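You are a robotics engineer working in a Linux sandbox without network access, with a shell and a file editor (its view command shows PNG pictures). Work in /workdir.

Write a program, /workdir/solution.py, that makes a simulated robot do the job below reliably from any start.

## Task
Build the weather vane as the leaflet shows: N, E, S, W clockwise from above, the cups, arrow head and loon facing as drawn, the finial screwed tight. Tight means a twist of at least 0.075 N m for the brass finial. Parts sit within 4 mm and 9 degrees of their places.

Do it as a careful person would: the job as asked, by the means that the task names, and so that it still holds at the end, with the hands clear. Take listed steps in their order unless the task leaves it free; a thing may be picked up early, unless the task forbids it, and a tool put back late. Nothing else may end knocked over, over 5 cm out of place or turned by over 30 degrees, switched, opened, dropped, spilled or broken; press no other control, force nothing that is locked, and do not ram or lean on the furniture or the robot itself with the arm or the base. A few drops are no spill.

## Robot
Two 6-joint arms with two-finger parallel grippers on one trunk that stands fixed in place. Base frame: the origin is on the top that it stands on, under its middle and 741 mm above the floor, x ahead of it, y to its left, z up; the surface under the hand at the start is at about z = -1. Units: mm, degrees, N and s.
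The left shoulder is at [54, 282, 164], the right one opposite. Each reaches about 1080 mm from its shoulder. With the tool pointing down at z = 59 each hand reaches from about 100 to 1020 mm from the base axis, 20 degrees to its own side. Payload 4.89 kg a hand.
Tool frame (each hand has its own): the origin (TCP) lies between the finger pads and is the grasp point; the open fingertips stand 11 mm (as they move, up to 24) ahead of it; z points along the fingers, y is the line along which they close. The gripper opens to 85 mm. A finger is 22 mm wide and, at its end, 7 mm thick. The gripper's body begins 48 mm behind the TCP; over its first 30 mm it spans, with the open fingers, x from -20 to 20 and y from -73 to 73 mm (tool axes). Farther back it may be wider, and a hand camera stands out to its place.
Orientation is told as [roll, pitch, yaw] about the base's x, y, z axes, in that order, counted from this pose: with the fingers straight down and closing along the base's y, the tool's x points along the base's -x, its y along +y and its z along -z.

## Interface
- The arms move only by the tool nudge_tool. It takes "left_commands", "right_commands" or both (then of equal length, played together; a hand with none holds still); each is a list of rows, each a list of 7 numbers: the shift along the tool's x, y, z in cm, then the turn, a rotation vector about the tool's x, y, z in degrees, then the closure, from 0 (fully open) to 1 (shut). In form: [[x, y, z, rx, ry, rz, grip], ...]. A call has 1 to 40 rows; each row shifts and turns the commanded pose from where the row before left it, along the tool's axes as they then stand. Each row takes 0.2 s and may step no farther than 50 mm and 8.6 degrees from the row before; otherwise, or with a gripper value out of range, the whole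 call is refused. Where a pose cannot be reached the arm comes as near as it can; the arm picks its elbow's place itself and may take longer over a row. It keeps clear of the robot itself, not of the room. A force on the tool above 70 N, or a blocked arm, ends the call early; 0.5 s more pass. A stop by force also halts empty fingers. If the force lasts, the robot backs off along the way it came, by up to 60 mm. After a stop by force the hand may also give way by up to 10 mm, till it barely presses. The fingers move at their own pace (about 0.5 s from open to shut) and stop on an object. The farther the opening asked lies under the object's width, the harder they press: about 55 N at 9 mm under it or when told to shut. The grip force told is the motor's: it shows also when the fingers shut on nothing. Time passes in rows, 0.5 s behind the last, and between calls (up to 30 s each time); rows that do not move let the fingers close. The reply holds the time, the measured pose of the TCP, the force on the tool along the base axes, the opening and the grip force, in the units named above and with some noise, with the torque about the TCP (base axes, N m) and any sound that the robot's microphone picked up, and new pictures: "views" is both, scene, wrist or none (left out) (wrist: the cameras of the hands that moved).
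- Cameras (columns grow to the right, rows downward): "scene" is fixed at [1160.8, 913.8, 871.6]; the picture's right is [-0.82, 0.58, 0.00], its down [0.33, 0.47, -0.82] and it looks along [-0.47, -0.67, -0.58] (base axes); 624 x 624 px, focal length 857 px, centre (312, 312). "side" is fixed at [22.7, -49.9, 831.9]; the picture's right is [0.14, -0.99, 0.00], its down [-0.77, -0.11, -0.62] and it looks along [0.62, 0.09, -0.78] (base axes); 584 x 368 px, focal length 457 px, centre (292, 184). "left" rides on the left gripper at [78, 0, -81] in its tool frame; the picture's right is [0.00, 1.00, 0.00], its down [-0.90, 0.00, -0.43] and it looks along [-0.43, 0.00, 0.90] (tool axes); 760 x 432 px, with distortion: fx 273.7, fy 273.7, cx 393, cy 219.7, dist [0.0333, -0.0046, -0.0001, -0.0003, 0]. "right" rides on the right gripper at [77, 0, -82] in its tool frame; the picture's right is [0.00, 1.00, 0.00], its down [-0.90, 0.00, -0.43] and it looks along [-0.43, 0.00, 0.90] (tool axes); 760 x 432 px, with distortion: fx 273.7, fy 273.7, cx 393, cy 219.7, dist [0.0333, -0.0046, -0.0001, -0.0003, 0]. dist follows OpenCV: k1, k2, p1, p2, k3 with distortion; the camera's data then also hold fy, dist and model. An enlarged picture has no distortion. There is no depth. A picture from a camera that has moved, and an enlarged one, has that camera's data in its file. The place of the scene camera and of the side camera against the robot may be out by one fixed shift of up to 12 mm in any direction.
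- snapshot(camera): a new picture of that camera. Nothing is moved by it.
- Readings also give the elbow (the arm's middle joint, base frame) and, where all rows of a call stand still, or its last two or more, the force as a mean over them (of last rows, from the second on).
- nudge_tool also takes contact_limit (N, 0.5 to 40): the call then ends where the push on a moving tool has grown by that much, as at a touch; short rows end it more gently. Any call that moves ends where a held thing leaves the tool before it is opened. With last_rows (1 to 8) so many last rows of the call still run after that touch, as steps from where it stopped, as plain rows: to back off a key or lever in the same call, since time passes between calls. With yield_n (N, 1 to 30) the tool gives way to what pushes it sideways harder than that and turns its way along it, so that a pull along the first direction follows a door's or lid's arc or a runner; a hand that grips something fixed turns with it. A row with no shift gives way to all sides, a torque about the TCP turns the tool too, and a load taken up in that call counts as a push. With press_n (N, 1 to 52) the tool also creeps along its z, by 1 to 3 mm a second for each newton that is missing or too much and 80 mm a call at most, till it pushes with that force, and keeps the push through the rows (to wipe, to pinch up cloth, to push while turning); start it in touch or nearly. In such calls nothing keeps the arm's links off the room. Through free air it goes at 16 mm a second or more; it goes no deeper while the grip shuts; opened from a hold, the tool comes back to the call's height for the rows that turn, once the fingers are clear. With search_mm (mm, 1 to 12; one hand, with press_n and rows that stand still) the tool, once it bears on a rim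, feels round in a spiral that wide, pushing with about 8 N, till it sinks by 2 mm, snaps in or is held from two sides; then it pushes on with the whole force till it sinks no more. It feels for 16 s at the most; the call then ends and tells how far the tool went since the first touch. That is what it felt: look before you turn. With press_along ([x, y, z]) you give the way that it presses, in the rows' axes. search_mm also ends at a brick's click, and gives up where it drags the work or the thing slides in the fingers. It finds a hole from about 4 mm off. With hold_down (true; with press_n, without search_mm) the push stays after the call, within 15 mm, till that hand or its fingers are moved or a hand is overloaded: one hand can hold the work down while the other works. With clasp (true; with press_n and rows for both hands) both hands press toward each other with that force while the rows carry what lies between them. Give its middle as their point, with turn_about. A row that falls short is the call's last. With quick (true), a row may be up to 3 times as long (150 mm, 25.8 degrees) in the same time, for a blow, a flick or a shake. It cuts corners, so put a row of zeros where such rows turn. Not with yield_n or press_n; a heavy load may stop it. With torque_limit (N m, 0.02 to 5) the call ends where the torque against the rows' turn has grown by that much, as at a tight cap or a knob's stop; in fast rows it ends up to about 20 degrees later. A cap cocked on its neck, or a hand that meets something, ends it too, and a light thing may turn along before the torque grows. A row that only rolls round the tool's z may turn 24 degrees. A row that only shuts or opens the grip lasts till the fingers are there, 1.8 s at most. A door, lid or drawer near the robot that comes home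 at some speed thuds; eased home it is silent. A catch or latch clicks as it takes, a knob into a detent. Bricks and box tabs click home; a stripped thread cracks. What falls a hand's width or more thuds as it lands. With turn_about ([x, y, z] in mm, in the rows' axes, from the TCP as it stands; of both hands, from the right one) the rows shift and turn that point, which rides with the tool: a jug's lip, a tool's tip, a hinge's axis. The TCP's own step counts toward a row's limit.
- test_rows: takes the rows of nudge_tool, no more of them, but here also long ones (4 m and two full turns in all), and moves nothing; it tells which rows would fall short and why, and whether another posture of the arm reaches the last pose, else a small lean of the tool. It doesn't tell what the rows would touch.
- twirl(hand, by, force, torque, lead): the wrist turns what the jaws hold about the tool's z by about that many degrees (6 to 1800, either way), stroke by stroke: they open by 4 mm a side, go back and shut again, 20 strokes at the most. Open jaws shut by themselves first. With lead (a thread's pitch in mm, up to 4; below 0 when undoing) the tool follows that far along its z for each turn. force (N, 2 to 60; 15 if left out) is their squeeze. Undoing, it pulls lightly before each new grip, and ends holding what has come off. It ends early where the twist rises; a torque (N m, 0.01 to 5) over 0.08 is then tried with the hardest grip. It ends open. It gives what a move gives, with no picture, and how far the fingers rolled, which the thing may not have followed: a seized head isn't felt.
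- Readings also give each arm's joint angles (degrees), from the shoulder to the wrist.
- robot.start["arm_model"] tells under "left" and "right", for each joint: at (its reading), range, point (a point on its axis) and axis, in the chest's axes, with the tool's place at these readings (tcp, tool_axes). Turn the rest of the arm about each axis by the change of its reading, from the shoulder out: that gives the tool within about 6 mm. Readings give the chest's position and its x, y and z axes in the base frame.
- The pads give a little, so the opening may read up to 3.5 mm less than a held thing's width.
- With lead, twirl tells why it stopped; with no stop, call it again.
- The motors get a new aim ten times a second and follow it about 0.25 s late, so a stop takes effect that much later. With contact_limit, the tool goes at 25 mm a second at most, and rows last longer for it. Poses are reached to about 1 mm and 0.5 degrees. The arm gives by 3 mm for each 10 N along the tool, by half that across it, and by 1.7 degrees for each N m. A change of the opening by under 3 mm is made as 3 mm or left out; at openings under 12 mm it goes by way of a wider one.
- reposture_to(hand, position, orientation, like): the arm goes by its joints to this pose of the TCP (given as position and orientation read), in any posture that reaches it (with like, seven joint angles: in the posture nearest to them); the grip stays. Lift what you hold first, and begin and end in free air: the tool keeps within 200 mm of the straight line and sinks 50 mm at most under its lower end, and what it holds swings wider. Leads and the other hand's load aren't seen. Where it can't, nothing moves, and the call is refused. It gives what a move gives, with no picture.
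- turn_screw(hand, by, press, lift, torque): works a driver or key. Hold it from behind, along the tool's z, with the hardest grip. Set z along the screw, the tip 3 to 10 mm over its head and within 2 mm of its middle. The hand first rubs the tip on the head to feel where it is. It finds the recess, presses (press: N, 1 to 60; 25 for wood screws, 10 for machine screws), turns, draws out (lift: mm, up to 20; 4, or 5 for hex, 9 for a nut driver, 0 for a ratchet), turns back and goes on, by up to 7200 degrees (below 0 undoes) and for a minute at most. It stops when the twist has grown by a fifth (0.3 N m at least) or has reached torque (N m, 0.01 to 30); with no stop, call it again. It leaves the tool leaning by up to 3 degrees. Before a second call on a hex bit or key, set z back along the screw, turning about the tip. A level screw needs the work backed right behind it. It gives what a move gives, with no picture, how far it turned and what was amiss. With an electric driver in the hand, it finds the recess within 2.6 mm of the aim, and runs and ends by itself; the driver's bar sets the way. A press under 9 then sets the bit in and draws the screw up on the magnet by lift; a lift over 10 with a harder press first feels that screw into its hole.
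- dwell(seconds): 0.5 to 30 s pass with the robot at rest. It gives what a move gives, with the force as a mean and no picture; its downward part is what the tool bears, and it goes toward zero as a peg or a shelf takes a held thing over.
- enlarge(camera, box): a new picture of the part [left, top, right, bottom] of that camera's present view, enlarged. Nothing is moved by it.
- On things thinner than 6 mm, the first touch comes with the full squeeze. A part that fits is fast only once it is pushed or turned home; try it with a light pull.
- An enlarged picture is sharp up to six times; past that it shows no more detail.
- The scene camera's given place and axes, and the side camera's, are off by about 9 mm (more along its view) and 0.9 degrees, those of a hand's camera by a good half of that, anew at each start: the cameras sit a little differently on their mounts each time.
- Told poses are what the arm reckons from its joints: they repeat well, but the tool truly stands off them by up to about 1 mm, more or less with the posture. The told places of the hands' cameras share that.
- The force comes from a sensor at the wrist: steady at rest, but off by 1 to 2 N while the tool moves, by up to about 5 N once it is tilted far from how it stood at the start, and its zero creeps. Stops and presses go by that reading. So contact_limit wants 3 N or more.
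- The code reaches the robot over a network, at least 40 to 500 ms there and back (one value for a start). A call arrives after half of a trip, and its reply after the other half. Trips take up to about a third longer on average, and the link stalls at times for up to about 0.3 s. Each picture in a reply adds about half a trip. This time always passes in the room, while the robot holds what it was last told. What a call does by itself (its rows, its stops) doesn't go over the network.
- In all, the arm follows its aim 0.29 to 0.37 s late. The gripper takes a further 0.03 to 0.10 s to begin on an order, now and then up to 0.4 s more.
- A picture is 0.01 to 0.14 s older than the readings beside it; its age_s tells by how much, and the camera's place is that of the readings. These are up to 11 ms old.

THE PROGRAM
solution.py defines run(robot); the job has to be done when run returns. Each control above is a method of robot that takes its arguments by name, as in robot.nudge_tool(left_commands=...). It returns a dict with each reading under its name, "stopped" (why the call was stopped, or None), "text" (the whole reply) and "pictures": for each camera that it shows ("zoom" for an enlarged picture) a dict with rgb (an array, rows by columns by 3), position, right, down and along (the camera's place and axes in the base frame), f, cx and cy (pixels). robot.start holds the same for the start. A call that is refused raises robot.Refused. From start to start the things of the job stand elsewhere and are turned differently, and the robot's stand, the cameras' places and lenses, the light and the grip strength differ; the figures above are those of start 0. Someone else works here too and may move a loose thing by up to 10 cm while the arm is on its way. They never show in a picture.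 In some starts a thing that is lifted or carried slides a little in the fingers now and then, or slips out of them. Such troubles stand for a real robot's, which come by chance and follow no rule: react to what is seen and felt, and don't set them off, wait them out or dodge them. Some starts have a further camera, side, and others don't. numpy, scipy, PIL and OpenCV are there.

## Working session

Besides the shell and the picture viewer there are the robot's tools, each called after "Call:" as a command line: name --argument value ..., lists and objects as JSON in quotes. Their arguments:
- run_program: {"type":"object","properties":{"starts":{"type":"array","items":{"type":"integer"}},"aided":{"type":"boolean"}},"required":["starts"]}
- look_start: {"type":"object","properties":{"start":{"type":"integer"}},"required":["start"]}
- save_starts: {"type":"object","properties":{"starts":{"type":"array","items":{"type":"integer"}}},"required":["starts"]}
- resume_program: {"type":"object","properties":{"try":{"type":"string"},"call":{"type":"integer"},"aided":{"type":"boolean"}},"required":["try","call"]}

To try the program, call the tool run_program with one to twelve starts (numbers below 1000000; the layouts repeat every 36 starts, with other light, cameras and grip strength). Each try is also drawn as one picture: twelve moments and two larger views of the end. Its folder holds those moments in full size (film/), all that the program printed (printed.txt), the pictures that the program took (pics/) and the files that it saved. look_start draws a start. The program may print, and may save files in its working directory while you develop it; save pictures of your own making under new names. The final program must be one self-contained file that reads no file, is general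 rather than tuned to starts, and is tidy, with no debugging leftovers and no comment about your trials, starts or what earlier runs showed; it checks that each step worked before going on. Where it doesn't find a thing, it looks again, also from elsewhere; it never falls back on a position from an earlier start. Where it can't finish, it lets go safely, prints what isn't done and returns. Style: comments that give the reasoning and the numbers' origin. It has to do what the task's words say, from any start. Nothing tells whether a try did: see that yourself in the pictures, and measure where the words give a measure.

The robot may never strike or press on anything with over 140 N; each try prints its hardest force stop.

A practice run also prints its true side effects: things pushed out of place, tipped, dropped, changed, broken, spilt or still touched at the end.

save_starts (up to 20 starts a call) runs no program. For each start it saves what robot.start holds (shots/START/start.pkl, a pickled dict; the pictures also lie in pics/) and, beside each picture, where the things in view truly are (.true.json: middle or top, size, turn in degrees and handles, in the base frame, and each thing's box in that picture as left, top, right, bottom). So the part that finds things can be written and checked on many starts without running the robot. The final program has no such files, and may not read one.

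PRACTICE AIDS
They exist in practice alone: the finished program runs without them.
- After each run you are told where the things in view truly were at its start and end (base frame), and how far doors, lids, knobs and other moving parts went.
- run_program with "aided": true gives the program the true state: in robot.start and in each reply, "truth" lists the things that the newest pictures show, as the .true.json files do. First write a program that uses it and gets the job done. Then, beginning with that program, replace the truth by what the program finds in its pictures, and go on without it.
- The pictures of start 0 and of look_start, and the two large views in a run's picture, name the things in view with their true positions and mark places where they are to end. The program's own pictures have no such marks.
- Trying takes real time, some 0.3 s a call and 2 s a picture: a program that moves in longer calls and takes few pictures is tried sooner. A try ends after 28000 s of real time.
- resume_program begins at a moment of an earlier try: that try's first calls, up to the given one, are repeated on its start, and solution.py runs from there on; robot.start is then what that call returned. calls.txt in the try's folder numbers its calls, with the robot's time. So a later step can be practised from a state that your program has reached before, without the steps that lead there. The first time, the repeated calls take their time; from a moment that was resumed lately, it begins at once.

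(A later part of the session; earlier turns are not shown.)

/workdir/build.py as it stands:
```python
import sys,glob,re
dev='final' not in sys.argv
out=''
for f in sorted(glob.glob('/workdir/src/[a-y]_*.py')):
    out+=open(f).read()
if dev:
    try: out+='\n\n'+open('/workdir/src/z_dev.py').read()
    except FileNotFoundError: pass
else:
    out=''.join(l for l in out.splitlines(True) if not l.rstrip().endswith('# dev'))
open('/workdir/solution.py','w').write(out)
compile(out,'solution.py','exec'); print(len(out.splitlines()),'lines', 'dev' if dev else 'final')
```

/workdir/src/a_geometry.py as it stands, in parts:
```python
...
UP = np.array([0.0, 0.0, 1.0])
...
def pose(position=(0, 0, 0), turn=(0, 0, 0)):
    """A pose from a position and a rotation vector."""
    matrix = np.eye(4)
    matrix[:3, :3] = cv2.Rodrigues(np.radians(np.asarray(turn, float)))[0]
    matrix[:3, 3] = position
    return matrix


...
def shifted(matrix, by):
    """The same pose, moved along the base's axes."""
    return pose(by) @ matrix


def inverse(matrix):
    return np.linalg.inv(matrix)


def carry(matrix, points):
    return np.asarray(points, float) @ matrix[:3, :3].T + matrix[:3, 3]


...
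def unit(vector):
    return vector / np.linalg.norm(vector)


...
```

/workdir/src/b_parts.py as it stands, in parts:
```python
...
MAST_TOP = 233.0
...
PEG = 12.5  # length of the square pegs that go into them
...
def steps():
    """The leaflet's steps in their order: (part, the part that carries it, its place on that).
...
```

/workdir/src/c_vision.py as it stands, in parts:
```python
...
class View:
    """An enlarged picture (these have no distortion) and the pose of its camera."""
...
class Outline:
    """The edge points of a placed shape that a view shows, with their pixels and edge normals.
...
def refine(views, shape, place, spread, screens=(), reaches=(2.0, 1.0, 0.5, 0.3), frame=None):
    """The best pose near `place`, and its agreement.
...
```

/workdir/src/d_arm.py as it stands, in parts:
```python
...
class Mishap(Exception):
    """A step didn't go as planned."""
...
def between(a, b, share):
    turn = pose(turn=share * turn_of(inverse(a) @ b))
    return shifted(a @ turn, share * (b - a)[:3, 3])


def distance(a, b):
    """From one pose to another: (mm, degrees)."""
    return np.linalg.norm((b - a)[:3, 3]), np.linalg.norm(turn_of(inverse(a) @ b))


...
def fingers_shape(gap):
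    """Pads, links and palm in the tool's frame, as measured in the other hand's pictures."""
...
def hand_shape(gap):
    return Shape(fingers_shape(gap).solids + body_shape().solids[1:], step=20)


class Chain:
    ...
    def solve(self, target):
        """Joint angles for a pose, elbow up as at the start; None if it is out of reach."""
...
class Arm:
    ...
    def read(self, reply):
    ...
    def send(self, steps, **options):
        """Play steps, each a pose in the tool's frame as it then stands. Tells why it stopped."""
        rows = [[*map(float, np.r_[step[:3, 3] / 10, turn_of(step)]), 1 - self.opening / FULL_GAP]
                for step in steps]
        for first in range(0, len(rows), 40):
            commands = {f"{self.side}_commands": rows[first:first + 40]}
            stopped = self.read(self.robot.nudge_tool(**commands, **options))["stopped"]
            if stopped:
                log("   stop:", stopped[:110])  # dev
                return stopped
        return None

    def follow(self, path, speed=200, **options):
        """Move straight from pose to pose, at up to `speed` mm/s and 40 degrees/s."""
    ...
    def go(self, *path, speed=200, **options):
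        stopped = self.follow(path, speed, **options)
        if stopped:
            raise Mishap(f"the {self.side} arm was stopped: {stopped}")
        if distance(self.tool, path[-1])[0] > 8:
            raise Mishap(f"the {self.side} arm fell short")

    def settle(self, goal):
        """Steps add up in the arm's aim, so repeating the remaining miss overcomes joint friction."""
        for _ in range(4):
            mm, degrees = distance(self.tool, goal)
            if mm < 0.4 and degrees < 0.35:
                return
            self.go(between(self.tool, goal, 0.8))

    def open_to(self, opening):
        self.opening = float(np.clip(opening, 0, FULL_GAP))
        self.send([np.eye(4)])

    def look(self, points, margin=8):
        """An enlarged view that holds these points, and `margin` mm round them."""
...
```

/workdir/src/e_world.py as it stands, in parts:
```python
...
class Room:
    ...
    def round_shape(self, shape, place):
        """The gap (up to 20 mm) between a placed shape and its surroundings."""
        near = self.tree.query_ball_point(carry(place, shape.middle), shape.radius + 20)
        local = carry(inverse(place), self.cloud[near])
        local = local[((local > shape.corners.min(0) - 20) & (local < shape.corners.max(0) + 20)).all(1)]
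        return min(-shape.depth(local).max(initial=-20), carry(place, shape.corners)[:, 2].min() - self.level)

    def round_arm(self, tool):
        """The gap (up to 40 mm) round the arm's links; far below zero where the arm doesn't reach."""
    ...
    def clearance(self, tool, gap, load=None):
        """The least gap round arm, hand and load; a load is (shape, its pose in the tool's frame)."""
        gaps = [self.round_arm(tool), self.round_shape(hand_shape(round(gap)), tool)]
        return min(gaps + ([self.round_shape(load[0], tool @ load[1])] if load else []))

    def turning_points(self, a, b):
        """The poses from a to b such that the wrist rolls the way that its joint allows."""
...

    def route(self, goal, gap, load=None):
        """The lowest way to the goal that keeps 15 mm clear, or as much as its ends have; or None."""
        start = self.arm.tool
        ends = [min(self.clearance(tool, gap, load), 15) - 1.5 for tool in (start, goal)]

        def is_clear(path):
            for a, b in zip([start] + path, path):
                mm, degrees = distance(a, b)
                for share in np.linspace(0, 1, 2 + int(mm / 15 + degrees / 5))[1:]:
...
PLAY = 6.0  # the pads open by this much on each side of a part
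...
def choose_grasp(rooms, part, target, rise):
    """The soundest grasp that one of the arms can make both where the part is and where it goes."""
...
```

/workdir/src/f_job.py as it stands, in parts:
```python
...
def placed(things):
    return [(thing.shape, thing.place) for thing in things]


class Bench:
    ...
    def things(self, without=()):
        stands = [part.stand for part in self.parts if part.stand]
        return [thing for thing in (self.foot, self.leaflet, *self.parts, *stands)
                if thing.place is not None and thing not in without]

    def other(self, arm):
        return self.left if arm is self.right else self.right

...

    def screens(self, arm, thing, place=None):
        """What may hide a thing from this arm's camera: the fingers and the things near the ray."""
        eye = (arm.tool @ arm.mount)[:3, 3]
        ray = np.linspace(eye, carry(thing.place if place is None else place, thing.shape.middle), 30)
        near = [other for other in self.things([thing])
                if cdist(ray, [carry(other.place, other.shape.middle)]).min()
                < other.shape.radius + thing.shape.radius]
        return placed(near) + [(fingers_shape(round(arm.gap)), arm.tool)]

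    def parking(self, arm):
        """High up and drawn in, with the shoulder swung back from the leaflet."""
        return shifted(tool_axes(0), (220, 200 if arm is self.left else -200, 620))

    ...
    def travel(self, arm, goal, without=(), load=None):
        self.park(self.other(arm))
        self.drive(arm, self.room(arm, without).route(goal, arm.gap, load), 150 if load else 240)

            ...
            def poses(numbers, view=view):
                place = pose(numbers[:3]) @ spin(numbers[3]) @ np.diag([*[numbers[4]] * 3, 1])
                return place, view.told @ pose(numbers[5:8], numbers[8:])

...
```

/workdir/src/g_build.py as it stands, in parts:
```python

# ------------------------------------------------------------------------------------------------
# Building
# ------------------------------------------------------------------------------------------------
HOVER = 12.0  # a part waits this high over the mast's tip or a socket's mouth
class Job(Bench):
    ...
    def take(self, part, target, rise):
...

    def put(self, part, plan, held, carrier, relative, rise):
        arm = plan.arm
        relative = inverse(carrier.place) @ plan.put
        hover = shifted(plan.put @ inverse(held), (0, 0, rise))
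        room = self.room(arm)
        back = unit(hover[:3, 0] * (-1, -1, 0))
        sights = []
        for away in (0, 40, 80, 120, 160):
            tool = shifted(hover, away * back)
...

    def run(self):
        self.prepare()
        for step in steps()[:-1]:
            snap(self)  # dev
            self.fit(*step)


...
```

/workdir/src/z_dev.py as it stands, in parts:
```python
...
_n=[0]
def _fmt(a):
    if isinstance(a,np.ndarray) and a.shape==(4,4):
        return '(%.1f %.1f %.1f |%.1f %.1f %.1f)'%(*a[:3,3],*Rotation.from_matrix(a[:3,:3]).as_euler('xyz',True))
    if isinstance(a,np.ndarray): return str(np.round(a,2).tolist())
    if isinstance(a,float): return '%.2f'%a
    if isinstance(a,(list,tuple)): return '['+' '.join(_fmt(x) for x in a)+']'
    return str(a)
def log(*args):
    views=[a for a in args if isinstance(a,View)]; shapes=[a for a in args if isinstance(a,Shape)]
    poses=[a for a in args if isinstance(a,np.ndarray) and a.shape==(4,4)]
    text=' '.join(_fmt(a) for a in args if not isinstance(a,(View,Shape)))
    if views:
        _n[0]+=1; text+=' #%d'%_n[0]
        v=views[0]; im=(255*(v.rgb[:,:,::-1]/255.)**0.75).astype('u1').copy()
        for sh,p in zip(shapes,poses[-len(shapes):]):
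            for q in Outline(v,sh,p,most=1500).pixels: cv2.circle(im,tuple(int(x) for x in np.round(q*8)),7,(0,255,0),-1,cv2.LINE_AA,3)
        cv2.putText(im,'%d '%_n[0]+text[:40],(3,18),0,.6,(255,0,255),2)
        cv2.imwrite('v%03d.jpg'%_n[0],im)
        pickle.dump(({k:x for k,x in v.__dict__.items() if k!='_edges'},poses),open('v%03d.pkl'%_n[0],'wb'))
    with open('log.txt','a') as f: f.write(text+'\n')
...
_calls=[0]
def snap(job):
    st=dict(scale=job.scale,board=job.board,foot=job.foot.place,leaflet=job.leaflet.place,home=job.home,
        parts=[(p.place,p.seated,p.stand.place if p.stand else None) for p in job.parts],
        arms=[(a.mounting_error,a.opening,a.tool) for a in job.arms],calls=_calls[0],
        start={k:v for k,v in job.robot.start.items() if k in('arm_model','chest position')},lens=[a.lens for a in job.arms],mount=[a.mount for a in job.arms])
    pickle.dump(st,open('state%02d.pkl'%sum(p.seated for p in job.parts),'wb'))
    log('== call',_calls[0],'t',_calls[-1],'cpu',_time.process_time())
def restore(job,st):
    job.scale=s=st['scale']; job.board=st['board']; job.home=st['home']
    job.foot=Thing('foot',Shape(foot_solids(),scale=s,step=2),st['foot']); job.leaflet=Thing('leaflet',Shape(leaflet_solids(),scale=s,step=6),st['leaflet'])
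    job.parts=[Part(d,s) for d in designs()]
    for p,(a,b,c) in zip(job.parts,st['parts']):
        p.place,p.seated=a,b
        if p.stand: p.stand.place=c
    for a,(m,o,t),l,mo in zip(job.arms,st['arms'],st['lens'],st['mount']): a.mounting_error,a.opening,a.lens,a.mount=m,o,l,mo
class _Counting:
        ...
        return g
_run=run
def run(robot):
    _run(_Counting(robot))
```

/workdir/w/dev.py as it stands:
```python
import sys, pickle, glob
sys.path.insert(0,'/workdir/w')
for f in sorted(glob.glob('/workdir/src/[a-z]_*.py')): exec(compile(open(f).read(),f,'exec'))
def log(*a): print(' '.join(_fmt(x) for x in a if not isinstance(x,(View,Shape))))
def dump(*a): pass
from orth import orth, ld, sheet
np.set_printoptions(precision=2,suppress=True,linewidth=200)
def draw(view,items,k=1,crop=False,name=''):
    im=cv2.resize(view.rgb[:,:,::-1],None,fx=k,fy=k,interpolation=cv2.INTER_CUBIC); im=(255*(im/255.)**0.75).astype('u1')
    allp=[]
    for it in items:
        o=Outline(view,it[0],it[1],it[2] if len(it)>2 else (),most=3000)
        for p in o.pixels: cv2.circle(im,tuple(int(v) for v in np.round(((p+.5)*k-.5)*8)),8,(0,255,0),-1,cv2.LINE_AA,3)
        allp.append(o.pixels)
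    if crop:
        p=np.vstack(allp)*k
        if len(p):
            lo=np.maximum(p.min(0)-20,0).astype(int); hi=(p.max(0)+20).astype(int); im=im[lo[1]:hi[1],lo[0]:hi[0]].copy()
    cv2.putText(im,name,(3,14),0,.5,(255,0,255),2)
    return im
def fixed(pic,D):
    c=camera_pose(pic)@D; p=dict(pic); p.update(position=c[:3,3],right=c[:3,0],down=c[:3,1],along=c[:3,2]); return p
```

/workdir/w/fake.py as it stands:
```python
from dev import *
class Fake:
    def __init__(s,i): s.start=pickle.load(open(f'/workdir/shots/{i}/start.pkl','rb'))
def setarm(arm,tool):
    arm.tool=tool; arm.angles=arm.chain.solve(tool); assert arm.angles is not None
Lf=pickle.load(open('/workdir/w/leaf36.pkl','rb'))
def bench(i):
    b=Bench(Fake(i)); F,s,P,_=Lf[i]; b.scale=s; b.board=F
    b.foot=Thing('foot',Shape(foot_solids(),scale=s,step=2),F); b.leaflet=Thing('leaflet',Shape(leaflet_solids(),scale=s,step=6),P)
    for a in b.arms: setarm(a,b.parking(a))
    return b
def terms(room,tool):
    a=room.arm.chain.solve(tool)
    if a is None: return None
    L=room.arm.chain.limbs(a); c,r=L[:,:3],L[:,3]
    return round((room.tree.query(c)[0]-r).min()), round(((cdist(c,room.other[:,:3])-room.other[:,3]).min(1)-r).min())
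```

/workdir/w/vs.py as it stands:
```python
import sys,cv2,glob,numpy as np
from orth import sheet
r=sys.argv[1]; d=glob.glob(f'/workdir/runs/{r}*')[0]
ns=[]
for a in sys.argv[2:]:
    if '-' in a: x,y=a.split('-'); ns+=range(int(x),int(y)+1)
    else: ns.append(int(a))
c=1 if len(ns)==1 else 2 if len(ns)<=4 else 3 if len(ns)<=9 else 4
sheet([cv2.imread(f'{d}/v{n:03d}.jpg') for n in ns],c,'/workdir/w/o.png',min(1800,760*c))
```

View /workdir/w/o.png

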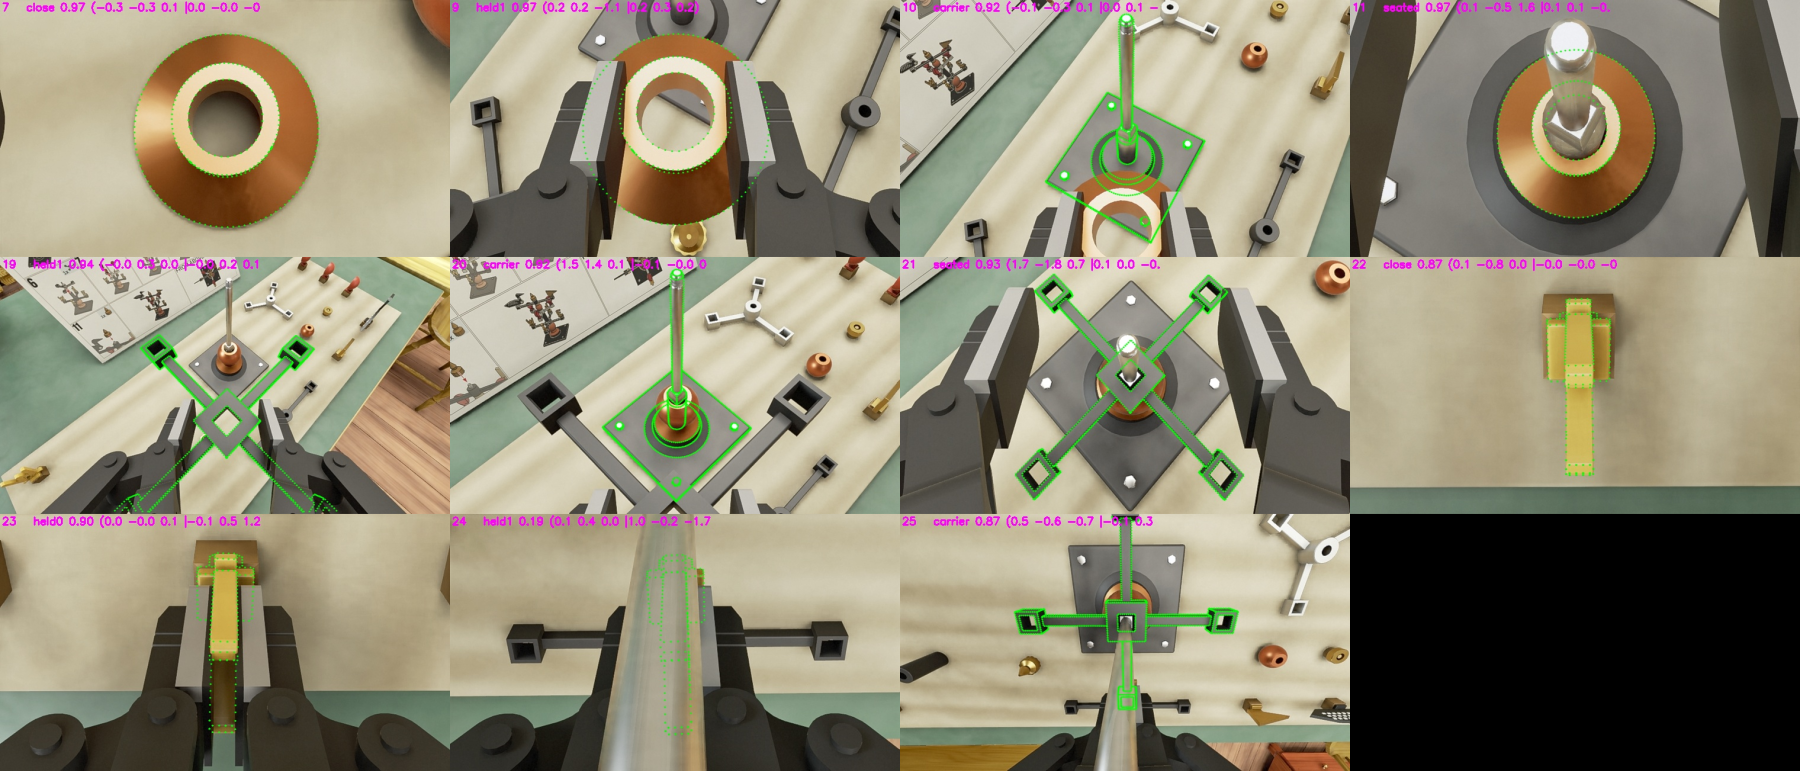

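View /workdir/runs/013_start7/film.png

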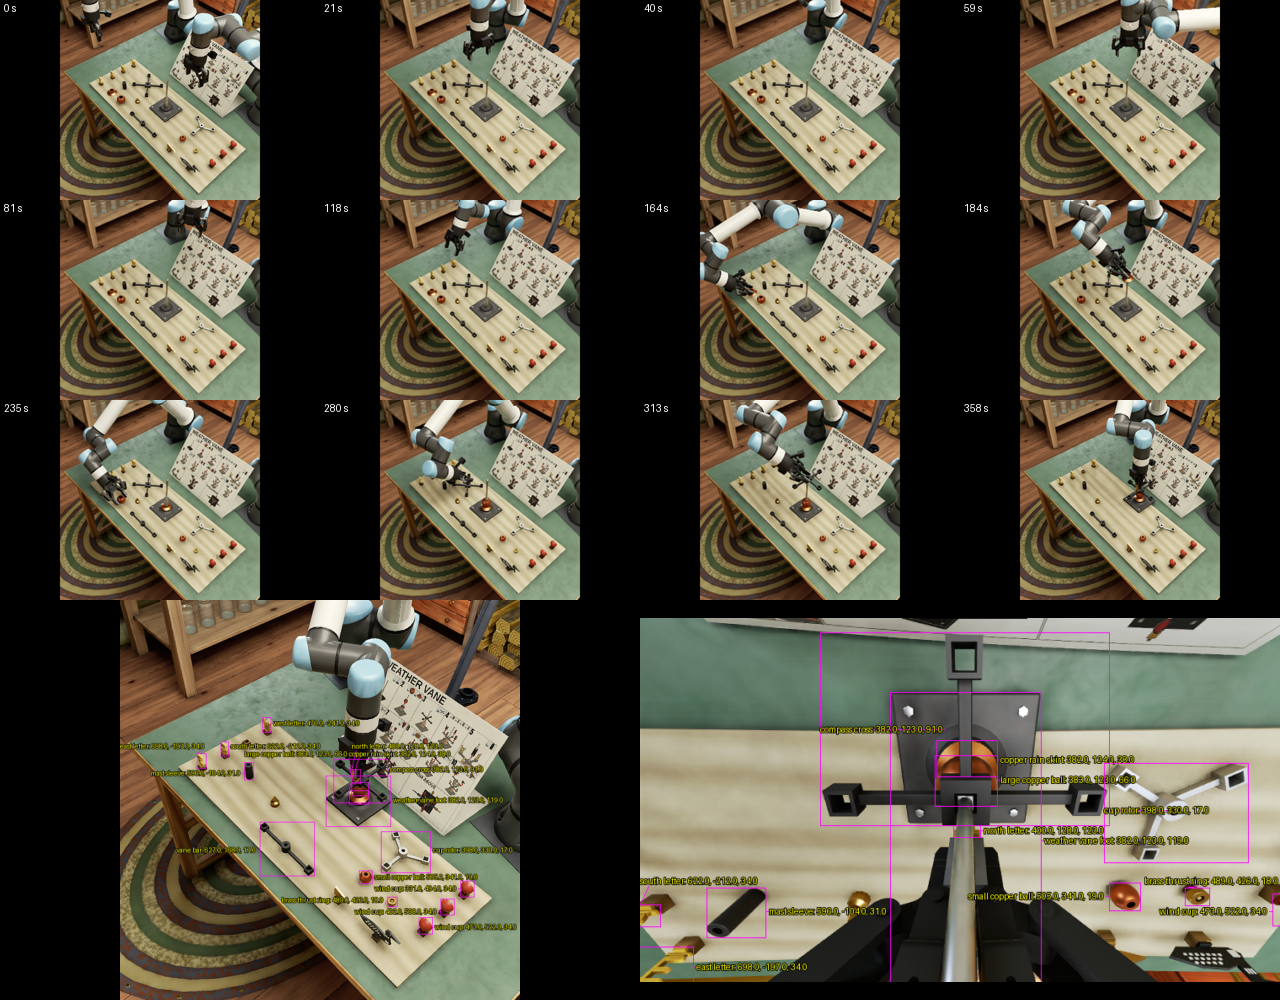

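```bash
cd /workdir
python3 - <<'EOF'
p='/workdir/src/g_build.py'; s=open(p).read()
a=s.index("    def put(self"); b=s.index("    def run(self)")
s=s[:a]+'''    def vane(self):
        return [self.foot] + [part for part in self.parts if part.seated]

    def lookout(self, arm, hover, load, carrier):
        """A pose near the hovering one from which the camera sees past the load to foot and carrier."""
        room, lens, options = self.room(arm), View(arm.lens), []
        back = unit(hover[:3, 0] * (-1, -1, 0))
        for away, up in product((0, 40, 80, 120, 160), (20, 60)):
            tool = shifted(hover, away * back + up * UP)
            if room.clearance(tool, arm.gap, load) > 8:
                shown = [Outline(lens, thing.shape, thing.place, self.screens(arm, thing, tool, load),
                                 tool @ arm.mount, most=150).shown for thing in (self.foot, carrier)]
                options.append((min(shown[0], 0.5) + min(shown[1], 0.6) - (away + up) / 800, tool))
        return max(options, key=lambda option: option[0], default=(0, hover))[1]

    def see_foot(self, arm, load=None):
        """The foot is loose and gives way to small pushes; all that is on it goes along."""
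        foot = self.foot
        view = arm.look(carry(foot.place, foot.shape.corners))
        place, score = refine([view], foot.shape, foot.place, (4, 4, 0.2, 0.05, 0.05, 3),
                              self.screens(arm, foot, load=load), (5, 3, 2, 1, 0.5))
        log("  foot", score, inverse(foot.place) @ place, view, foot.shape, place)  # dev
        motion = place @ inverse(foot.place)
        for thing in self.vane():
            thing.place = motion @ thing.place

    def put(self, part, plan, held, carrier, rise):
        arm = plan.arm
        relative = inverse(carrier.place) @ plan.put
        hover = shifted(plan.put @ inverse(held), (0, 0, rise))
        self.travel(arm, self.lookout(arm, hover, (part.shape, held), carrier), load=(part.shape, held))
        fingers = [(fingers_shape(round(arm.gap)), arm.tool)]
        view = arm.look(carry(arm.tool @ held, part.shape.corners))
        place, score = refine([view], part.shape, arm.tool @ held, (2, 2, 2, 2, 5, 3), fingers, frame=arm.tool @ pose(plan.centre))
        log("  held1", score, inverse(arm.tool) @ place @ inverse(held), arm.gap, view, part.shape, place)  # dev
        place, score = refine([view], part.shape, arm.tool @ held, (0.3, 1, 0.3, 0.2, 0.3, 0.3), fingers, frame=arm.tool @ pose(plan.centre))
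        log("  tight", score, inverse(arm.tool) @ place @ inverse(held))  # dev
        held = inverse(arm.tool) @ place
        load = part.shape, held
        self.see_foot(arm, load)
        if carrier is not self.foot:
            view = arm.look(carry(carrier.place, carrier.shape.corners))
            place, score = refine([view], carrier.shape, carrier.place, (0.5, 0.5, 0.3, 1.5, 1.5, 6),
                                  self.screens(arm, carrier, load=load), (4, 3, 2, 1, 0.5, 0.3))
            log("  carrier", score, inverse(carrier.place) @ place, view, carrier.shape, place)  # dev
            carrier.place = place
        target = carrier.place @ relative
        seat = target @ inverse(held)

        def over(height):
            return shifted(seat, (0, 0, height))

        self.travel(arm, over(rise), load=load)
        arm.go(over(rise - HOVER + 4))
        arm.settle(over(rise - HOVER + 4))
        for height, speed in ((rise - HOVER - 6, 6), (5, 25), (-3, 6)):
            stopped = arm.follow([shifted(arm.tool, (0, 0, over(height)[2, 3] - arm.tool[2, 3]))], speed, contact_limit=6)
            log("  down", height, inverse(target) @ arm.tool @ held, arm.force, arm.gap)  # dev
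            if stopped:
                break
        if (arm.tool - seat)[2, 3] > 3 or part.name == "finial":
            log("  STUCK")  # dev
            part.place = arm.tool @ held
            snap(self, "stuck")  # dev
            raise Mishap("stuck")
        arm.open_to(plan.width + 2 * PLAY)
        arm.go(over(min(rise, 30)), speed=50)
        arm.go(over(max(rise, 55)), speed=100)

    def fit(self, name, carrier_name, relative):
        part = next(part for part in self.parts if part.name == name and not part.seated)
        carrier = next(thing for thing in self.things() if thing.name == carrier_name)
        relative = shifted(relative, (self.scale - 1) * relative[:3, 3])
        depth = MAST_TOP * self.scale - relative[2, 3] if carrier is self.foot else PEG * self.scale
        plan, held = self.take(part, carrier.place @ relative, depth + HOVER)
        self.put(part, plan, held, carrier, depth + HOVER)
        part.place, part.seated = carrier.place @ relative, True
        arm = plan.arm
        view = arm.look(carry(part.place, part.shape.corners))
        place, score = refine([view], part.shape, part.place, (2, 2, 0.3, 2, 2, 5), self.screens(arm, part))
        log("  seated", score, inverse(part.place) @ place, view, part.shape, place)  # dev

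'''+s[b:]
s=s.replace("steps()[:-1]","steps()")
open(p,'w').write(s)
p='/workdir/src/f_job.py'; s=open(p).read()
a=s.index("    def screens(self"); b=s.index("    def parking")
s=s[:a]+'''    def screens(self, arm, thing, tool=None, load=None):
        """What may hide a thing from this arm's camera: the fingers, their load, the things near the ray."""
        tool = arm.tool if tool is None else tool
        ray = np.linspace((tool @ arm.mount)[:3, 3], carry(thing.place, thing.shape.middle), 30)
        near = [other for other in self.things([thing])
                if cdist(ray, [carry(other.place, other.shape.middle)]).min()
                < other.shape.radius + thing.shape.radius]
        return [(fingers_shape(round(arm.gap)), tool), *([(load[0], tool @ load[1])] if load else []), *placed(near)]

'''+s[b:]
open(p,'w').write(s)
p='/workdir/src/z_dev.py'; s=open(p).read()
s=s.replace("def snap(job):","def snap(job,tag=''):").replace("'state%02d.pkl'%sum(p.seated for p in job.parts)","'state%02d%s.pkl'%(sum(p.seated for p in job.parts),tag)")
s=s.replace("""        for sh,p in zip(shapes,poses[-len(shapes):]):""","""        for sh,p in zip(shapes,poses[-len(shapes):]):""")
s=s.replace("""    text=' '.join(_fmt(a) for a in args if not isinstance(a,(View,Shape)))""","""    k=next((i for i,a in enumerate(args) if isinstance(a,Shape)),len(args))
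    text=' '.join(_fmt(a) for a in args[:k] if not isinstance(a,View))""")
open(p,'w').write(s)
p='/workdir/src/d_arm.py'; s=open(p).read()
s=s.replace('''log("   stop:", stopped[:110])''','''log("   stop:", "touch" if "as much as was asked" in stopped else stopped[:130])''')
open(p,'w').write(s)
EOF
python3 build.py
```

```text
1375 lines dev
```

Call:
run_program --starts '[7]'

```text
start 7: the program crashed; ended at 388 s after 172 calls; force stops 0; side effects: wv e is still touched; picture: runs/014_start7/film.png
truly, at the start (base frame, mm): weather vane foot middle [476.0, 139.0, 119.0], turned 101.0 degrees; copper rain skirt middle [671.0, -109.0, 16.0], turned 101.0 degrees; large copper ball middle [654.0, -23.0, 25.0], turned 101.0 degrees; compass cross middle [474.0, -58.0, 13.0], turned 146.0 degrees; mast sleeve middle [596.0, -104.0, 31.0], turned 101.0 degrees; cup rotor middle [398.0, 330.0, 17.0], turned 101.0 degrees; small copper ball middle [505.0, 341.0, 19.0], turned 101.0 degrees; brass thrust ring middle [489.0, 426.0, 18.0], turned 101.0 degrees; vane bar middle [627.0, 168.0, 17.0], turned 101.0 degrees; north letter middle [546.0, -226.0, 34.0], turned 101.0 degrees; east letter middle [698.0, -197.0, 34.0], turned 101.0 degrees; south letter middle [622.0, -212.0, 34.0], turned 101.0 degrees; west letter middle [470.0, -241.0, 34.0], turned 101.0 degrees; wind cup middle [331.0, 494.0, 34.0], turned 101.0 degrees; wind cup middle [402.0, 508.0, 34.0], turned 101.0 degrees; wind cup middle [473.0, 522.0, 34.0], turned 101.0 degrees
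truly, at the end (base frame, mm): weather vane foot middle [477.0, 140.0, 119.0], turned 101.0 degrees; copper rain skirt middle [477.0, 140.0, 38.0], turned 80.0 degrees; large copper ball middle [477.0, 140.0, 66.0], turned 133.0 degrees; compass cross middle [477.0, 140.0, 91.0], turned 101.0 degrees; mast sleeve middle [596.0, -104.0, 31.0], turned 101.0 degrees; cup rotor middle [398.0, 330.0, 17.0], turned 101.0 degrees; small copper ball middle [506.0, 341.0, 19.0], turned 101.0 degrees; brass thrust ring middle [489.0, 426.0, 18.0], turned 101.0 degrees; vane bar middle [627.0, 168.0, 17.0], turned 101.0 degrees; north letter middle [401.0, 125.0, 111.0], turned -169.0 degrees; east letter middle [697.0, -197.0, 64.0], turned 101.0 degrees; south letter middle [622.0, -212.0, 34.0], turned 101.0 degrees; west letter middle [470.0, -241.0, 34.0], turned 101.0 degrees; wind cup middle [331.0, 494.0, 34.0], turned 101.0 degrees; wind cup middle [402.0, 508.0, 34.0], turned 101.0 degrees; wind cup middle [473.0, 522.0, 34.0], turned 101.0 degrees
Traceback (most recent call last):
  File "solution.py", line 1375, in run
    _run(_Counting(robot))
    ~~~~^^^^^^^^^^^^^^^^^^
  File "solution.py", line 1316, in run
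    Job(robot).run()
    ~~~~~~~~~~~~~~^^
  File "solution.py", line 1312, in run
    self.fit(*step)
    ~~~~~~~~^^^^^^^
  File "solution.py", line 1301, in fit
    self.put(part, plan, held, carrier, depth + HOVER)
    ~~~~~~~~^^^^^^^^^^^^^^^^^^^^^^^^^^^^^^^^^^^^^^^^^^
  File "solution.py", line 1256, in put
    self.travel(arm, self.lookout(arm, hover, (part.shape, held), carrier), load=(part.shape, held))
    ~~~~~~~~~~~^^^^^^^^^^^^^^^^^^^^^^^^^^^^^^^^^^^^^^^^^^^^^^^^^^^^^^^^^^^^^^^^^^^^^^^^^^^^^^^^^^^^^
  File "solution.py", line 982, in travel
    self.drive(arm, self.room(arm, without).route(goal, arm.gap, load), 150 if load else 240)
    ~~~~~~~~~~^^^^^^^^^^^^^^^^^^^^^^^^^^^^^^^^^^^^^^^^^^^^^^^^^^^^^^^^^^^^^^^^^^^^^^^^^^^^^^^
  File "solution.py", line 977, in drive
    raise Mishap(f"the {arm.side} arm has no clear way")
<run_path>.Mishap: the right arm has no clear way
```

```bash
cd /workdir; grep -v "^found\|^room\|  open\|held0" runs/014_start7/log.txt | sed -n '/plan N/,$p'
```

```text
plan N right tilts 0.00 0.06 pinch [0.0, 0.0, 11.3]
  close 0.88 (0.1 -0.6 0.0 |-0.0 -0.0 -0.0) #22
  shut 5.60 5.78 (-0.6 0.2 0.0 |0.2 0.2 0.1) [0.0, -0.1, -0.5]
  held1 0.88 (-0.2 0.1 -0.4 |0.0 0.2 1.1) 5.60 #24
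  tight 0.87 (-0.3 0.2 -0.3 |-0.0 0.1 0.5)
  foot 0.90 (-0.4 0.4 0.0 |0.0 -0.0 -0.0) #25
  carrier 0.89 (-0.2 -0.3 0.2 |-0.5 -0.0 -0.2) #26
  down 6.04 (-0.1 -0.3 5.6 |0.1 0.1 0.3) [0.1, 0.1, -0.3] 5.60
  down 5 (0.0 -0.3 4.5 |0.1 0.1 0.3) [0.2, 0.3, -0.4] 5.60
  down -3 (0.3 -0.3 -3.2 |0.1 0.1 0.3) [-0.9, 0.3, 0.1] 5.60
  seated 0.91 (0.0 0.2 0.2 |0.0 -1.0 0.2) #27
== call 159 t 365.40 cpu 83.60
plan E right tilts 0.00 0.57 pinch [0.0, 0.0, 11.3]
  close 0.88 (-0.2 -0.5 0.0 |-0.0 0.0 0.1) #28
  shut 5.60 5.78 (-0.4 0.1 0.3 |0.1 -0.0 -0.2) [0.0, 0.3, 0.4]
```

```bash
cd /workdir/w && cat >> fake.py <<'EOF'
def load(run,n):
    st=pickle.load(open(glob.glob(f'/workdir/runs/{run}*')[0]+f'/state{n}.pkl','rb'))
    j=Job(Fake(int(run.split('start')[1])%36)); restore(j,st)
    for a,(m,o,t) in zip(j.arms,st['arms']): setarm(a,t); a.gap=o
    return j
EOF
cat > t9.py <<'EOF'
from fake import *
j=load('014_start7','04'); name,cn,rel=steps()[4]
part=next(p for p in j.parts if p.name==name); c=next(t for t in j.things() if t.name==cn); rel=shifted(rel,(j.scale-1)*rel[:3,3])
arm=j.right; plan=choose_grasp([j.room(arm,[part])],part,c.place@rel,24)
setarm(arm,shifted(plan.pick@plan.grasp,(0,0,30))); arm.gap=5.6; held=inverse(plan.grasp); part.place=None
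load_=(part.shape,held); hover=shifted(plan.put@plan.grasp,(0,0,24))
g=j.lookout(arm,hover,load_,c); room=j.room(arm)
log(arm.tool,g,hover,arm.angles,arm.chain.solve(g),arm.chain.solve(hover))
def over(tool,share,h):
    t=tool.copy(); t[:3,3]=*(arm.tool+share*(g-arm.tool))[:2,3],h; return t
path=[over(arm.tool,0,400)]+room.turning_points(over(arm.tool,0,400),over(g,1,400))+[g]
for a,b in zip([arm.tool]+path,path):
    print([(round(room.round_arm(t)),round(room.round_shape(hand_shape(6),t)),round(room.round_shape(part.shape,t@held))) for t in [between(a,b,s) for s in np.linspace(0,1,8)]])
EOF
python3 t9.py
```

```text
(697.3 -196.7 84.8 |-180.0 -0.0 100.9) (469.2 176.1 176.0 |179.4 -0.0 100.6) (461.8 215.4 156.0 |179.4 -0.0 100.6) [7.86, 31.79, 88.65, 120.44, 89.99, 86.97] [44.95, 32.87, 72.51, 105.88, 90.29, 124.3] [47.52, 37.68, 67.61, 105.77, 90.31, 126.87]
[(40, 20, 18), (40, 20, 20), (40, 20, 20), (40, 20, 20), (40, 20, 20), (40, 20, 20), (40, 20, 20), (40, 20, 20)]
[(40, 20, 20), (40, 20, 20), (40, 20, 20), (40, 20, 20), (40, 20, 20), (40, 20, 20), (40, 20, 20), (40, 20, 20)]
[(40, 20, 20), (40, 20, 20), (40, 20, 20), (40, 20, 20), (40, 20, 18), (40, 17, 18), (40, 13, 18), (40, 13, 18)]
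```

```bash
cd /workdir && python3 - <<'EOF'
p='/workdir/src/e_world.py'; s=open(p).read()
a=s.index("    def route(self"); b=s.index("# ------------------------------------------------------------------------------------------------\n# Choosing a grasp")
s=s[:a]+'''    def is_clear(self, path, gap, load, margin):
        """Whether a path keeps the margin; near an end that has less, a little less than that end has."""
        ends = [(tool, self.clearance(tool, gap, load) - 1.5) for tool in (path[0], path[-1])]
        for a, b in zip(path, path[1:]):
            mm, degrees = distance(a, b)
            for share in np.linspace(0, 1, 2 + int(mm / 12 + degrees / 4))[1:]:
                tool = between(a, b, share)
                needed = min(margin, *(has + 0.05 * distance(tool, end)[0] for end, has in ends))
                if self.clearance(tool, gap, load) < needed:
                    return False
        return True

    def route(self, goal, gap, load=None):
        """The lowest clear way to the goal, or None."""
        start = self.arm.tool

        def over(tool, share, height):
            tool = tool.copy()
            tool[:3, 3] = *(start + share * (goal - start))[:2, 3], height
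            return tool

        def ways():
            yield self.turning_points(start, goal)
            lowest = max(start[2, 3], goal[2, 3])
            for height in np.arange(lowest, max(lowest, 400) + 60, 25):
                for out, on in ((None, 0.7), (0.3, None), (0, None), (None, 1), (0, 1)):
                    a = start if out is None else over(start, out, height)
                    b = goal if on is None else over(goal, on, height)
                    yield [a] * (out is not None) + self.turning_points(a, b) + [goal] * (on is not None)

        return next((path for margin in (14, 7) for path in ways()
                     if self.is_clear([start] + path, gap, load, margin)), None)


'''+s[b:]
open(p,'w').write(s)
p='/workdir/src/g_build.py'; s=open(p).read()
s=s.replace("if room.clearance(tool, arm.gap, load) > 8:","if room.clearance(tool, arm.gap, load) > 14:")
s=s.replace("(5, 25), (-3, 6)):","(5, 25), (-2, 6)):")
open(p,'w').write(s)
p='/workdir/src/z_dev.py'; s=open(p).read()
s=s[:s.index("_run=run")]+'''_run=run
RESUME=None
#RESUME_HERE
def run(robot):
    if not RESUME: return _run(_Counting(robot))
    st=pickle.loads(RESUME); _calls[:]=[st['calls'],0]
    r=_Counting(robot); r.start=dict(robot.start); r.start.update(st['start']); r.start['pictures']={'right':st['lens'][0],'left':st['lens'][1]}
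    job=Job(r); restore(job,st); _n[0]=100
    resumed(job)
def resumed(job):
    for step in steps()[sum(p.seated for p in job.parts):]:
        snap(job); job.fit(*step)
'''
open(p,'w').write(s)
p='/workdir/build.py'; s=open(p).read()
s=s.replace("else:\n    out=''.join","""    if len(sys.argv)>2:
        import pickle,numpy as np
        f=glob.glob(f'/workdir/runs/{sys.argv[1]}*')[0]+f'/state{sys.argv[2]}.pkl'
        st=pickle.load(open(f,'rb'))
        for l in st['lens']: l['rgb']=np.zeros((*l['rgb'].shape[:2],0),'u1')
        out=out.replace('#RESUME_HERE','RESUME=%r'%pickle.dumps(st)); print('resume at call',st['calls'],f)
        if len(sys.argv)>3: out+=open(sys.argv[3]).read()
else:
    out=''.join""")
open(p,'w').write(s)
EOF
python3 build.py 014_start7 04
```

```text
resume at call 159 /workdir/runs/014_start7/state04.pkl
1382 lines dev
```

Call:
resume_program --try "014_start7" --call 159

```text
start 7: the program crashed; ended at 592 s after 113 calls; force stops 0; side effects: none; picture: runs/015_start7/film.png
truly, at the start (base frame, mm): weather vane foot middle [476.0, 139.0, 119.0], turned 101.0 degrees; copper rain skirt middle [671.0, -109.0, 16.0], turned 101.0 degrees; large copper ball middle [654.0, -23.0, 25.0], turned 101.0 degrees; compass cross middle [474.0, -58.0, 13.0], turned 146.0 degrees; mast sleeve middle [596.0, -104.0, 31.0], turned 101.0 degrees; cup rotor middle [398.0, 330.0, 17.0], turned 101.0 degrees; small copper ball middle [505.0, 341.0, 19.0], turned 101.0 degrees; brass thrust ring middle [489.0, 426.0, 18.0], turned 101.0 degrees; vane bar middle [627.0, 168.0, 17.0], turned 101.0 degrees; north letter middle [546.0, -226.0, 34.0], turned 101.0 degrees; east letter middle [698.0, -197.0, 34.0],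 turned 101.0 degrees; south letter middle [622.0, -212.0, 34.0], turned 101.0 degrees; west letter middle [470.0, -241.0, 34.0], turned 101.0 degrees; wind cup middle [331.0, 494.0, 34.0], turned 101.0 degrees; wind cup middle [402.0, 508.0, 34.0], turned 101.0 degrees; wind cup middle [473.0, 522.0, 34.0], turned 101.0 degrees
truly, at the end (base frame, mm): weather vane foot middle [477.0, 140.0, 119.0], turned 101.0 degrees; copper rain skirt middle [476.0, 140.0, 38.0], turned 80.0 degrees; large copper ball middle [477.0, 140.0, 66.0], turned 133.0 degrees; compass cross middle [477.0, 140.0, 91.0], turned 101.0 degrees; mast sleeve middle [477.0, 140.0, 122.0], turned 97.0 degrees; cup rotor middle [398.0, 330.0, 17.0], turned 101.0 degrees; small copper ball middle [506.0, 341.0, 19.0], turned 101.0 degrees; brass thrust ring middle [489.0, 426.0, 18.0], turned 101.0 degrees; vane bar middle [627.0, 168.0, 17.0], turned 101.0 degrees; north letter middle [401.0, 125.0, 111.0], turned -169.0 degrees; east letter middle [461.0, 216.0, 111.0], turned 101.0 degrees; south letter middle [552.0, 154.0, 111.0], turned 11.0 degrees; west letter middle [492.0, 64.0, 111.0], turned -80.0 degrees; wind cup middle [331.0, 494.0, 34.0], turned 101.0 degrees; wind cup middle [402.0, 508.0, 34.0], turned 101.0 degrees; wind cup middle [473.0, 522.0, 34.0], turned 101.0 degrees
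Traceback (most recent call last):
  File "solution.py", line 1379, in run
    resumed(job)
    ~~~~~~~^^^^^
  File "solution.py", line 1382, in resumed
    snap(job); job.fit(*step)
               ~~~~~~~^^^^^^^
  File "solution.py", line 1298, in fit
    plan, held = self.take(part, carrier.place @ relative, depth + HOVER)
                 ~~~~~~~~~^^^^^^^^^^^^^^^^^^^^^^^^^^^^^^^^^^^^^^^^^^^^^^^
  File "solution.py", line 1198, in take
    plan = self.plan(part, target, rise)
  File "solution.py", line 1189, in plan
    self.make_room(arm)
    ~~~~~~~~~~~~~~^^^^^
  File "solution.py", line 1116, in make_room
    self.move_leaflet(places[np.argmax(gaps > min(45, gaps.max() - 3))])
    ~~~~~~~~~~~~~~~~~^^^^^^^^^^^^^^^^^^^^^^^^^^^^^^^^^^^^^^^^^^^^^^^^^^^
  File "solution.py", line 1086, in move_leaflet
    self.travel(arm, leaflet.place @ grasp @ back)
    ~~~~~~~~~~~^^^^^^^^^^^^^^^^^^^^^^^^^^^^^^^^^^^
  File "solution.py", line 980, in travel
    self.drive(arm, self.room(arm, without).route(goal, arm.gap, load), 150 if load else 240)
    ~~~~~~~~~~^^^^^^^^^^^^^^^^^^^^^^^^^^^^^^^^^^^^^^^^^^^^^^^^^^^^^^^^^^^^^^^^^^^^^^^^^^^^^^^
  File "solution.py", line 975, in drive
    raise Mishap(f"the {arm.side} arm has no clear way")
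<run_path>.Mishap: the right arm has no clear way
```

```bash
cd /workdir; grep -v "^found\|^room\|  open\|held0" runs/015_*/log.txt
```

```text
== call 159 t 0 cpu 0.79
plan E right tilts 0.00 0.57 pinch [0.0, 0.0, 11.3]
  close 0.88 (-0.1 -0.5 -0.0 |-0.0 0.0 -0.1) #101
  shut 5.60 5.78 (-0.0 -0.2 0.1 |0.3 -0.0 -0.0) [0.2, 1.0, -0.2]
  held1 0.25 (-0.6 -1.4 -0.4 |-1.7 -1.2 2.2) 5.60 #103
  tight 0.16 (-0.3 -0.9 -0.3 |0.0 0.0 -0.0)
  foot 0.94 (-0.0 -0.1 0.2 |0.0 -0.0 0.1) #104
  carrier 0.88 (0.3 -0.0 0.1 |0.3 0.0 0.1) #105
  down 6.04 (0.4 0.1 6.5 |-0.2 0.0 -0.1) [0.7, 0.0, -0.7] 5.60
  down 5 (0.5 0.3 4.5 |-0.2 0.0 -0.1) [0.2, 0.2, -0.2] 5.60
  down -2 (0.2 0.6 -2.4 |-0.2 0.1 -0.1) [0.4, -0.6, 0.2] 5.60
  seated 0.61 (1.0 1.5 -0.0 |2.2 -0.3 5.7) #106
== call 185 t 411.60 cpu 3.38
plan S right tilts 0.00 0.21 pinch [0.0, 0.0, 11.3]
  close 0.88 (0.3 -0.7 -0.0 |-0.0 0.0 0.2) #107
  shut 5.60 5.78 (-0.6 0.2 -0.7 |-0.4 0.1 0.3) [0.2, 0.7, -0.5]
  held1 0.87 (1.0 0.2 -1.3 |-0.5 -1.1 1.1) 5.60 #109
  tight 0.88 (0.0 0.3 -0.3 |-0.2 -0.0 0.2)
  foot 0.92 (-0.0 0.3 0.0 |-0.0 0.0 -0.1) #110
  carrier 0.58 (-0.1 -0.4 -0.1 |2.1 2.1 -0.2) #111
  down 6.04 (-0.5 -0.1 6.1 |-0.2 -0.0 -0.1) [0.4, 0.7, -0.4] 5.60
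  down 5 (-0.6 -0.0 4.8 |-0.2 -0.0 -0.1) [0.6, 0.5, -0.7] 5.60
  down -2 (-0.3 0.3 -1.4 |-0.2 -0.0 -0.1) [0.4, 0.5, 0.5] 5.60
  seated 0.92 (-1.7 -0.2 0.1 |2.0 -2.0 -0.4) #112
== call 214 t 463.80 cpu 5.46
plan W right tilts 0.00 2.79 pinch [0.0, 0.0, 11.3]
  close 0.88 (-0.4 0.8 0.0 |0.0 0.0 -0.0) #113
  shut 5.60 5.78 (0.3 -0.2 0.2 |-0.3 -0.1 0.1) [0.0, 0.3, 0.1]
  held1 0.84 (-0.1 0.2 -0.6 |-0.0 0.3 -0.7) 5.60 #115
  tight 0.84 (-0.3 0.2 -0.3 |0.0 0.1 -0.3)
  foot 0.89 (-0.0 -0.2 -0.0 |0.0 0.0 0.1) #116
  carrier 0.92 (-0.1 0.6 0.1 |-1.8 -1.0 0.3) #117
  down 6.04 (-0.6 -0.2 6.3 |-0.2 0.0 -0.2) [0.2, 0.7, -0.6] 5.60
  down 5 (-0.4 -0.1 5.3 |-0.2 0.0 -0.2) [-0.2, 0.9, -0.7] 5.60
  down -2 (-0.3 -0.4 -1.1 |-0.2 0.0 -0.2) [-0.2, 0.3, 0.0] 5.60
  seated 0.93 (1.0 0.4 -0.1 |0.2 0.9 -0.5) #118
== call 243 t 524.00 cpu 10.33
plan sleeve right tilts 30.00 30.02 pinch [0.0, 0.0, 11.09]
  close 0.97 (-0.0 -0.1 -0.0 |0.0 -0.0 -0.5) #119
  shut 21.10 21.19 (0.2 -0.3 -0.1 |-0.3 0.3 -0.1) [0.1, 1.1, -0.7]
  held1 0.88 (0.7 -0.2 -0.2 |0.1 -0.1 -0.6) 21.10 #121
  tight 0.88 (0.5 -0.2 -0.0 |-0.1 -0.0 -0.1)
  foot 0.94 (0.1 -0.5 -0.0 |-0.0 0.0 -0.0) #122
  down 127.87 (-0.6 -0.1 127.9 |0.2 0.4 0.4) [-0.3, 0.7, -1.2] 21.10
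  down 5 (-0.2 0.3 5.6 |0.2 0.4 0.4) [0.3, 0.9, -0.8] 21.10
  down -2 (-0.2 0.5 0.5 |0.1 0.4 0.3) [-1.1, -0.4, 4.6] 21.10
  seated 0.89 (0.1 -0.5 0.1 |-0.1 0.5 -1.7) #123
== call 272 t 590.80 cpu 25.05
```

```bash
cd /workdir/w; python3 vs.py 015_start7 103 105 106 109 111 112 115 117 118 121 122 123
```

```text
(no output)
```

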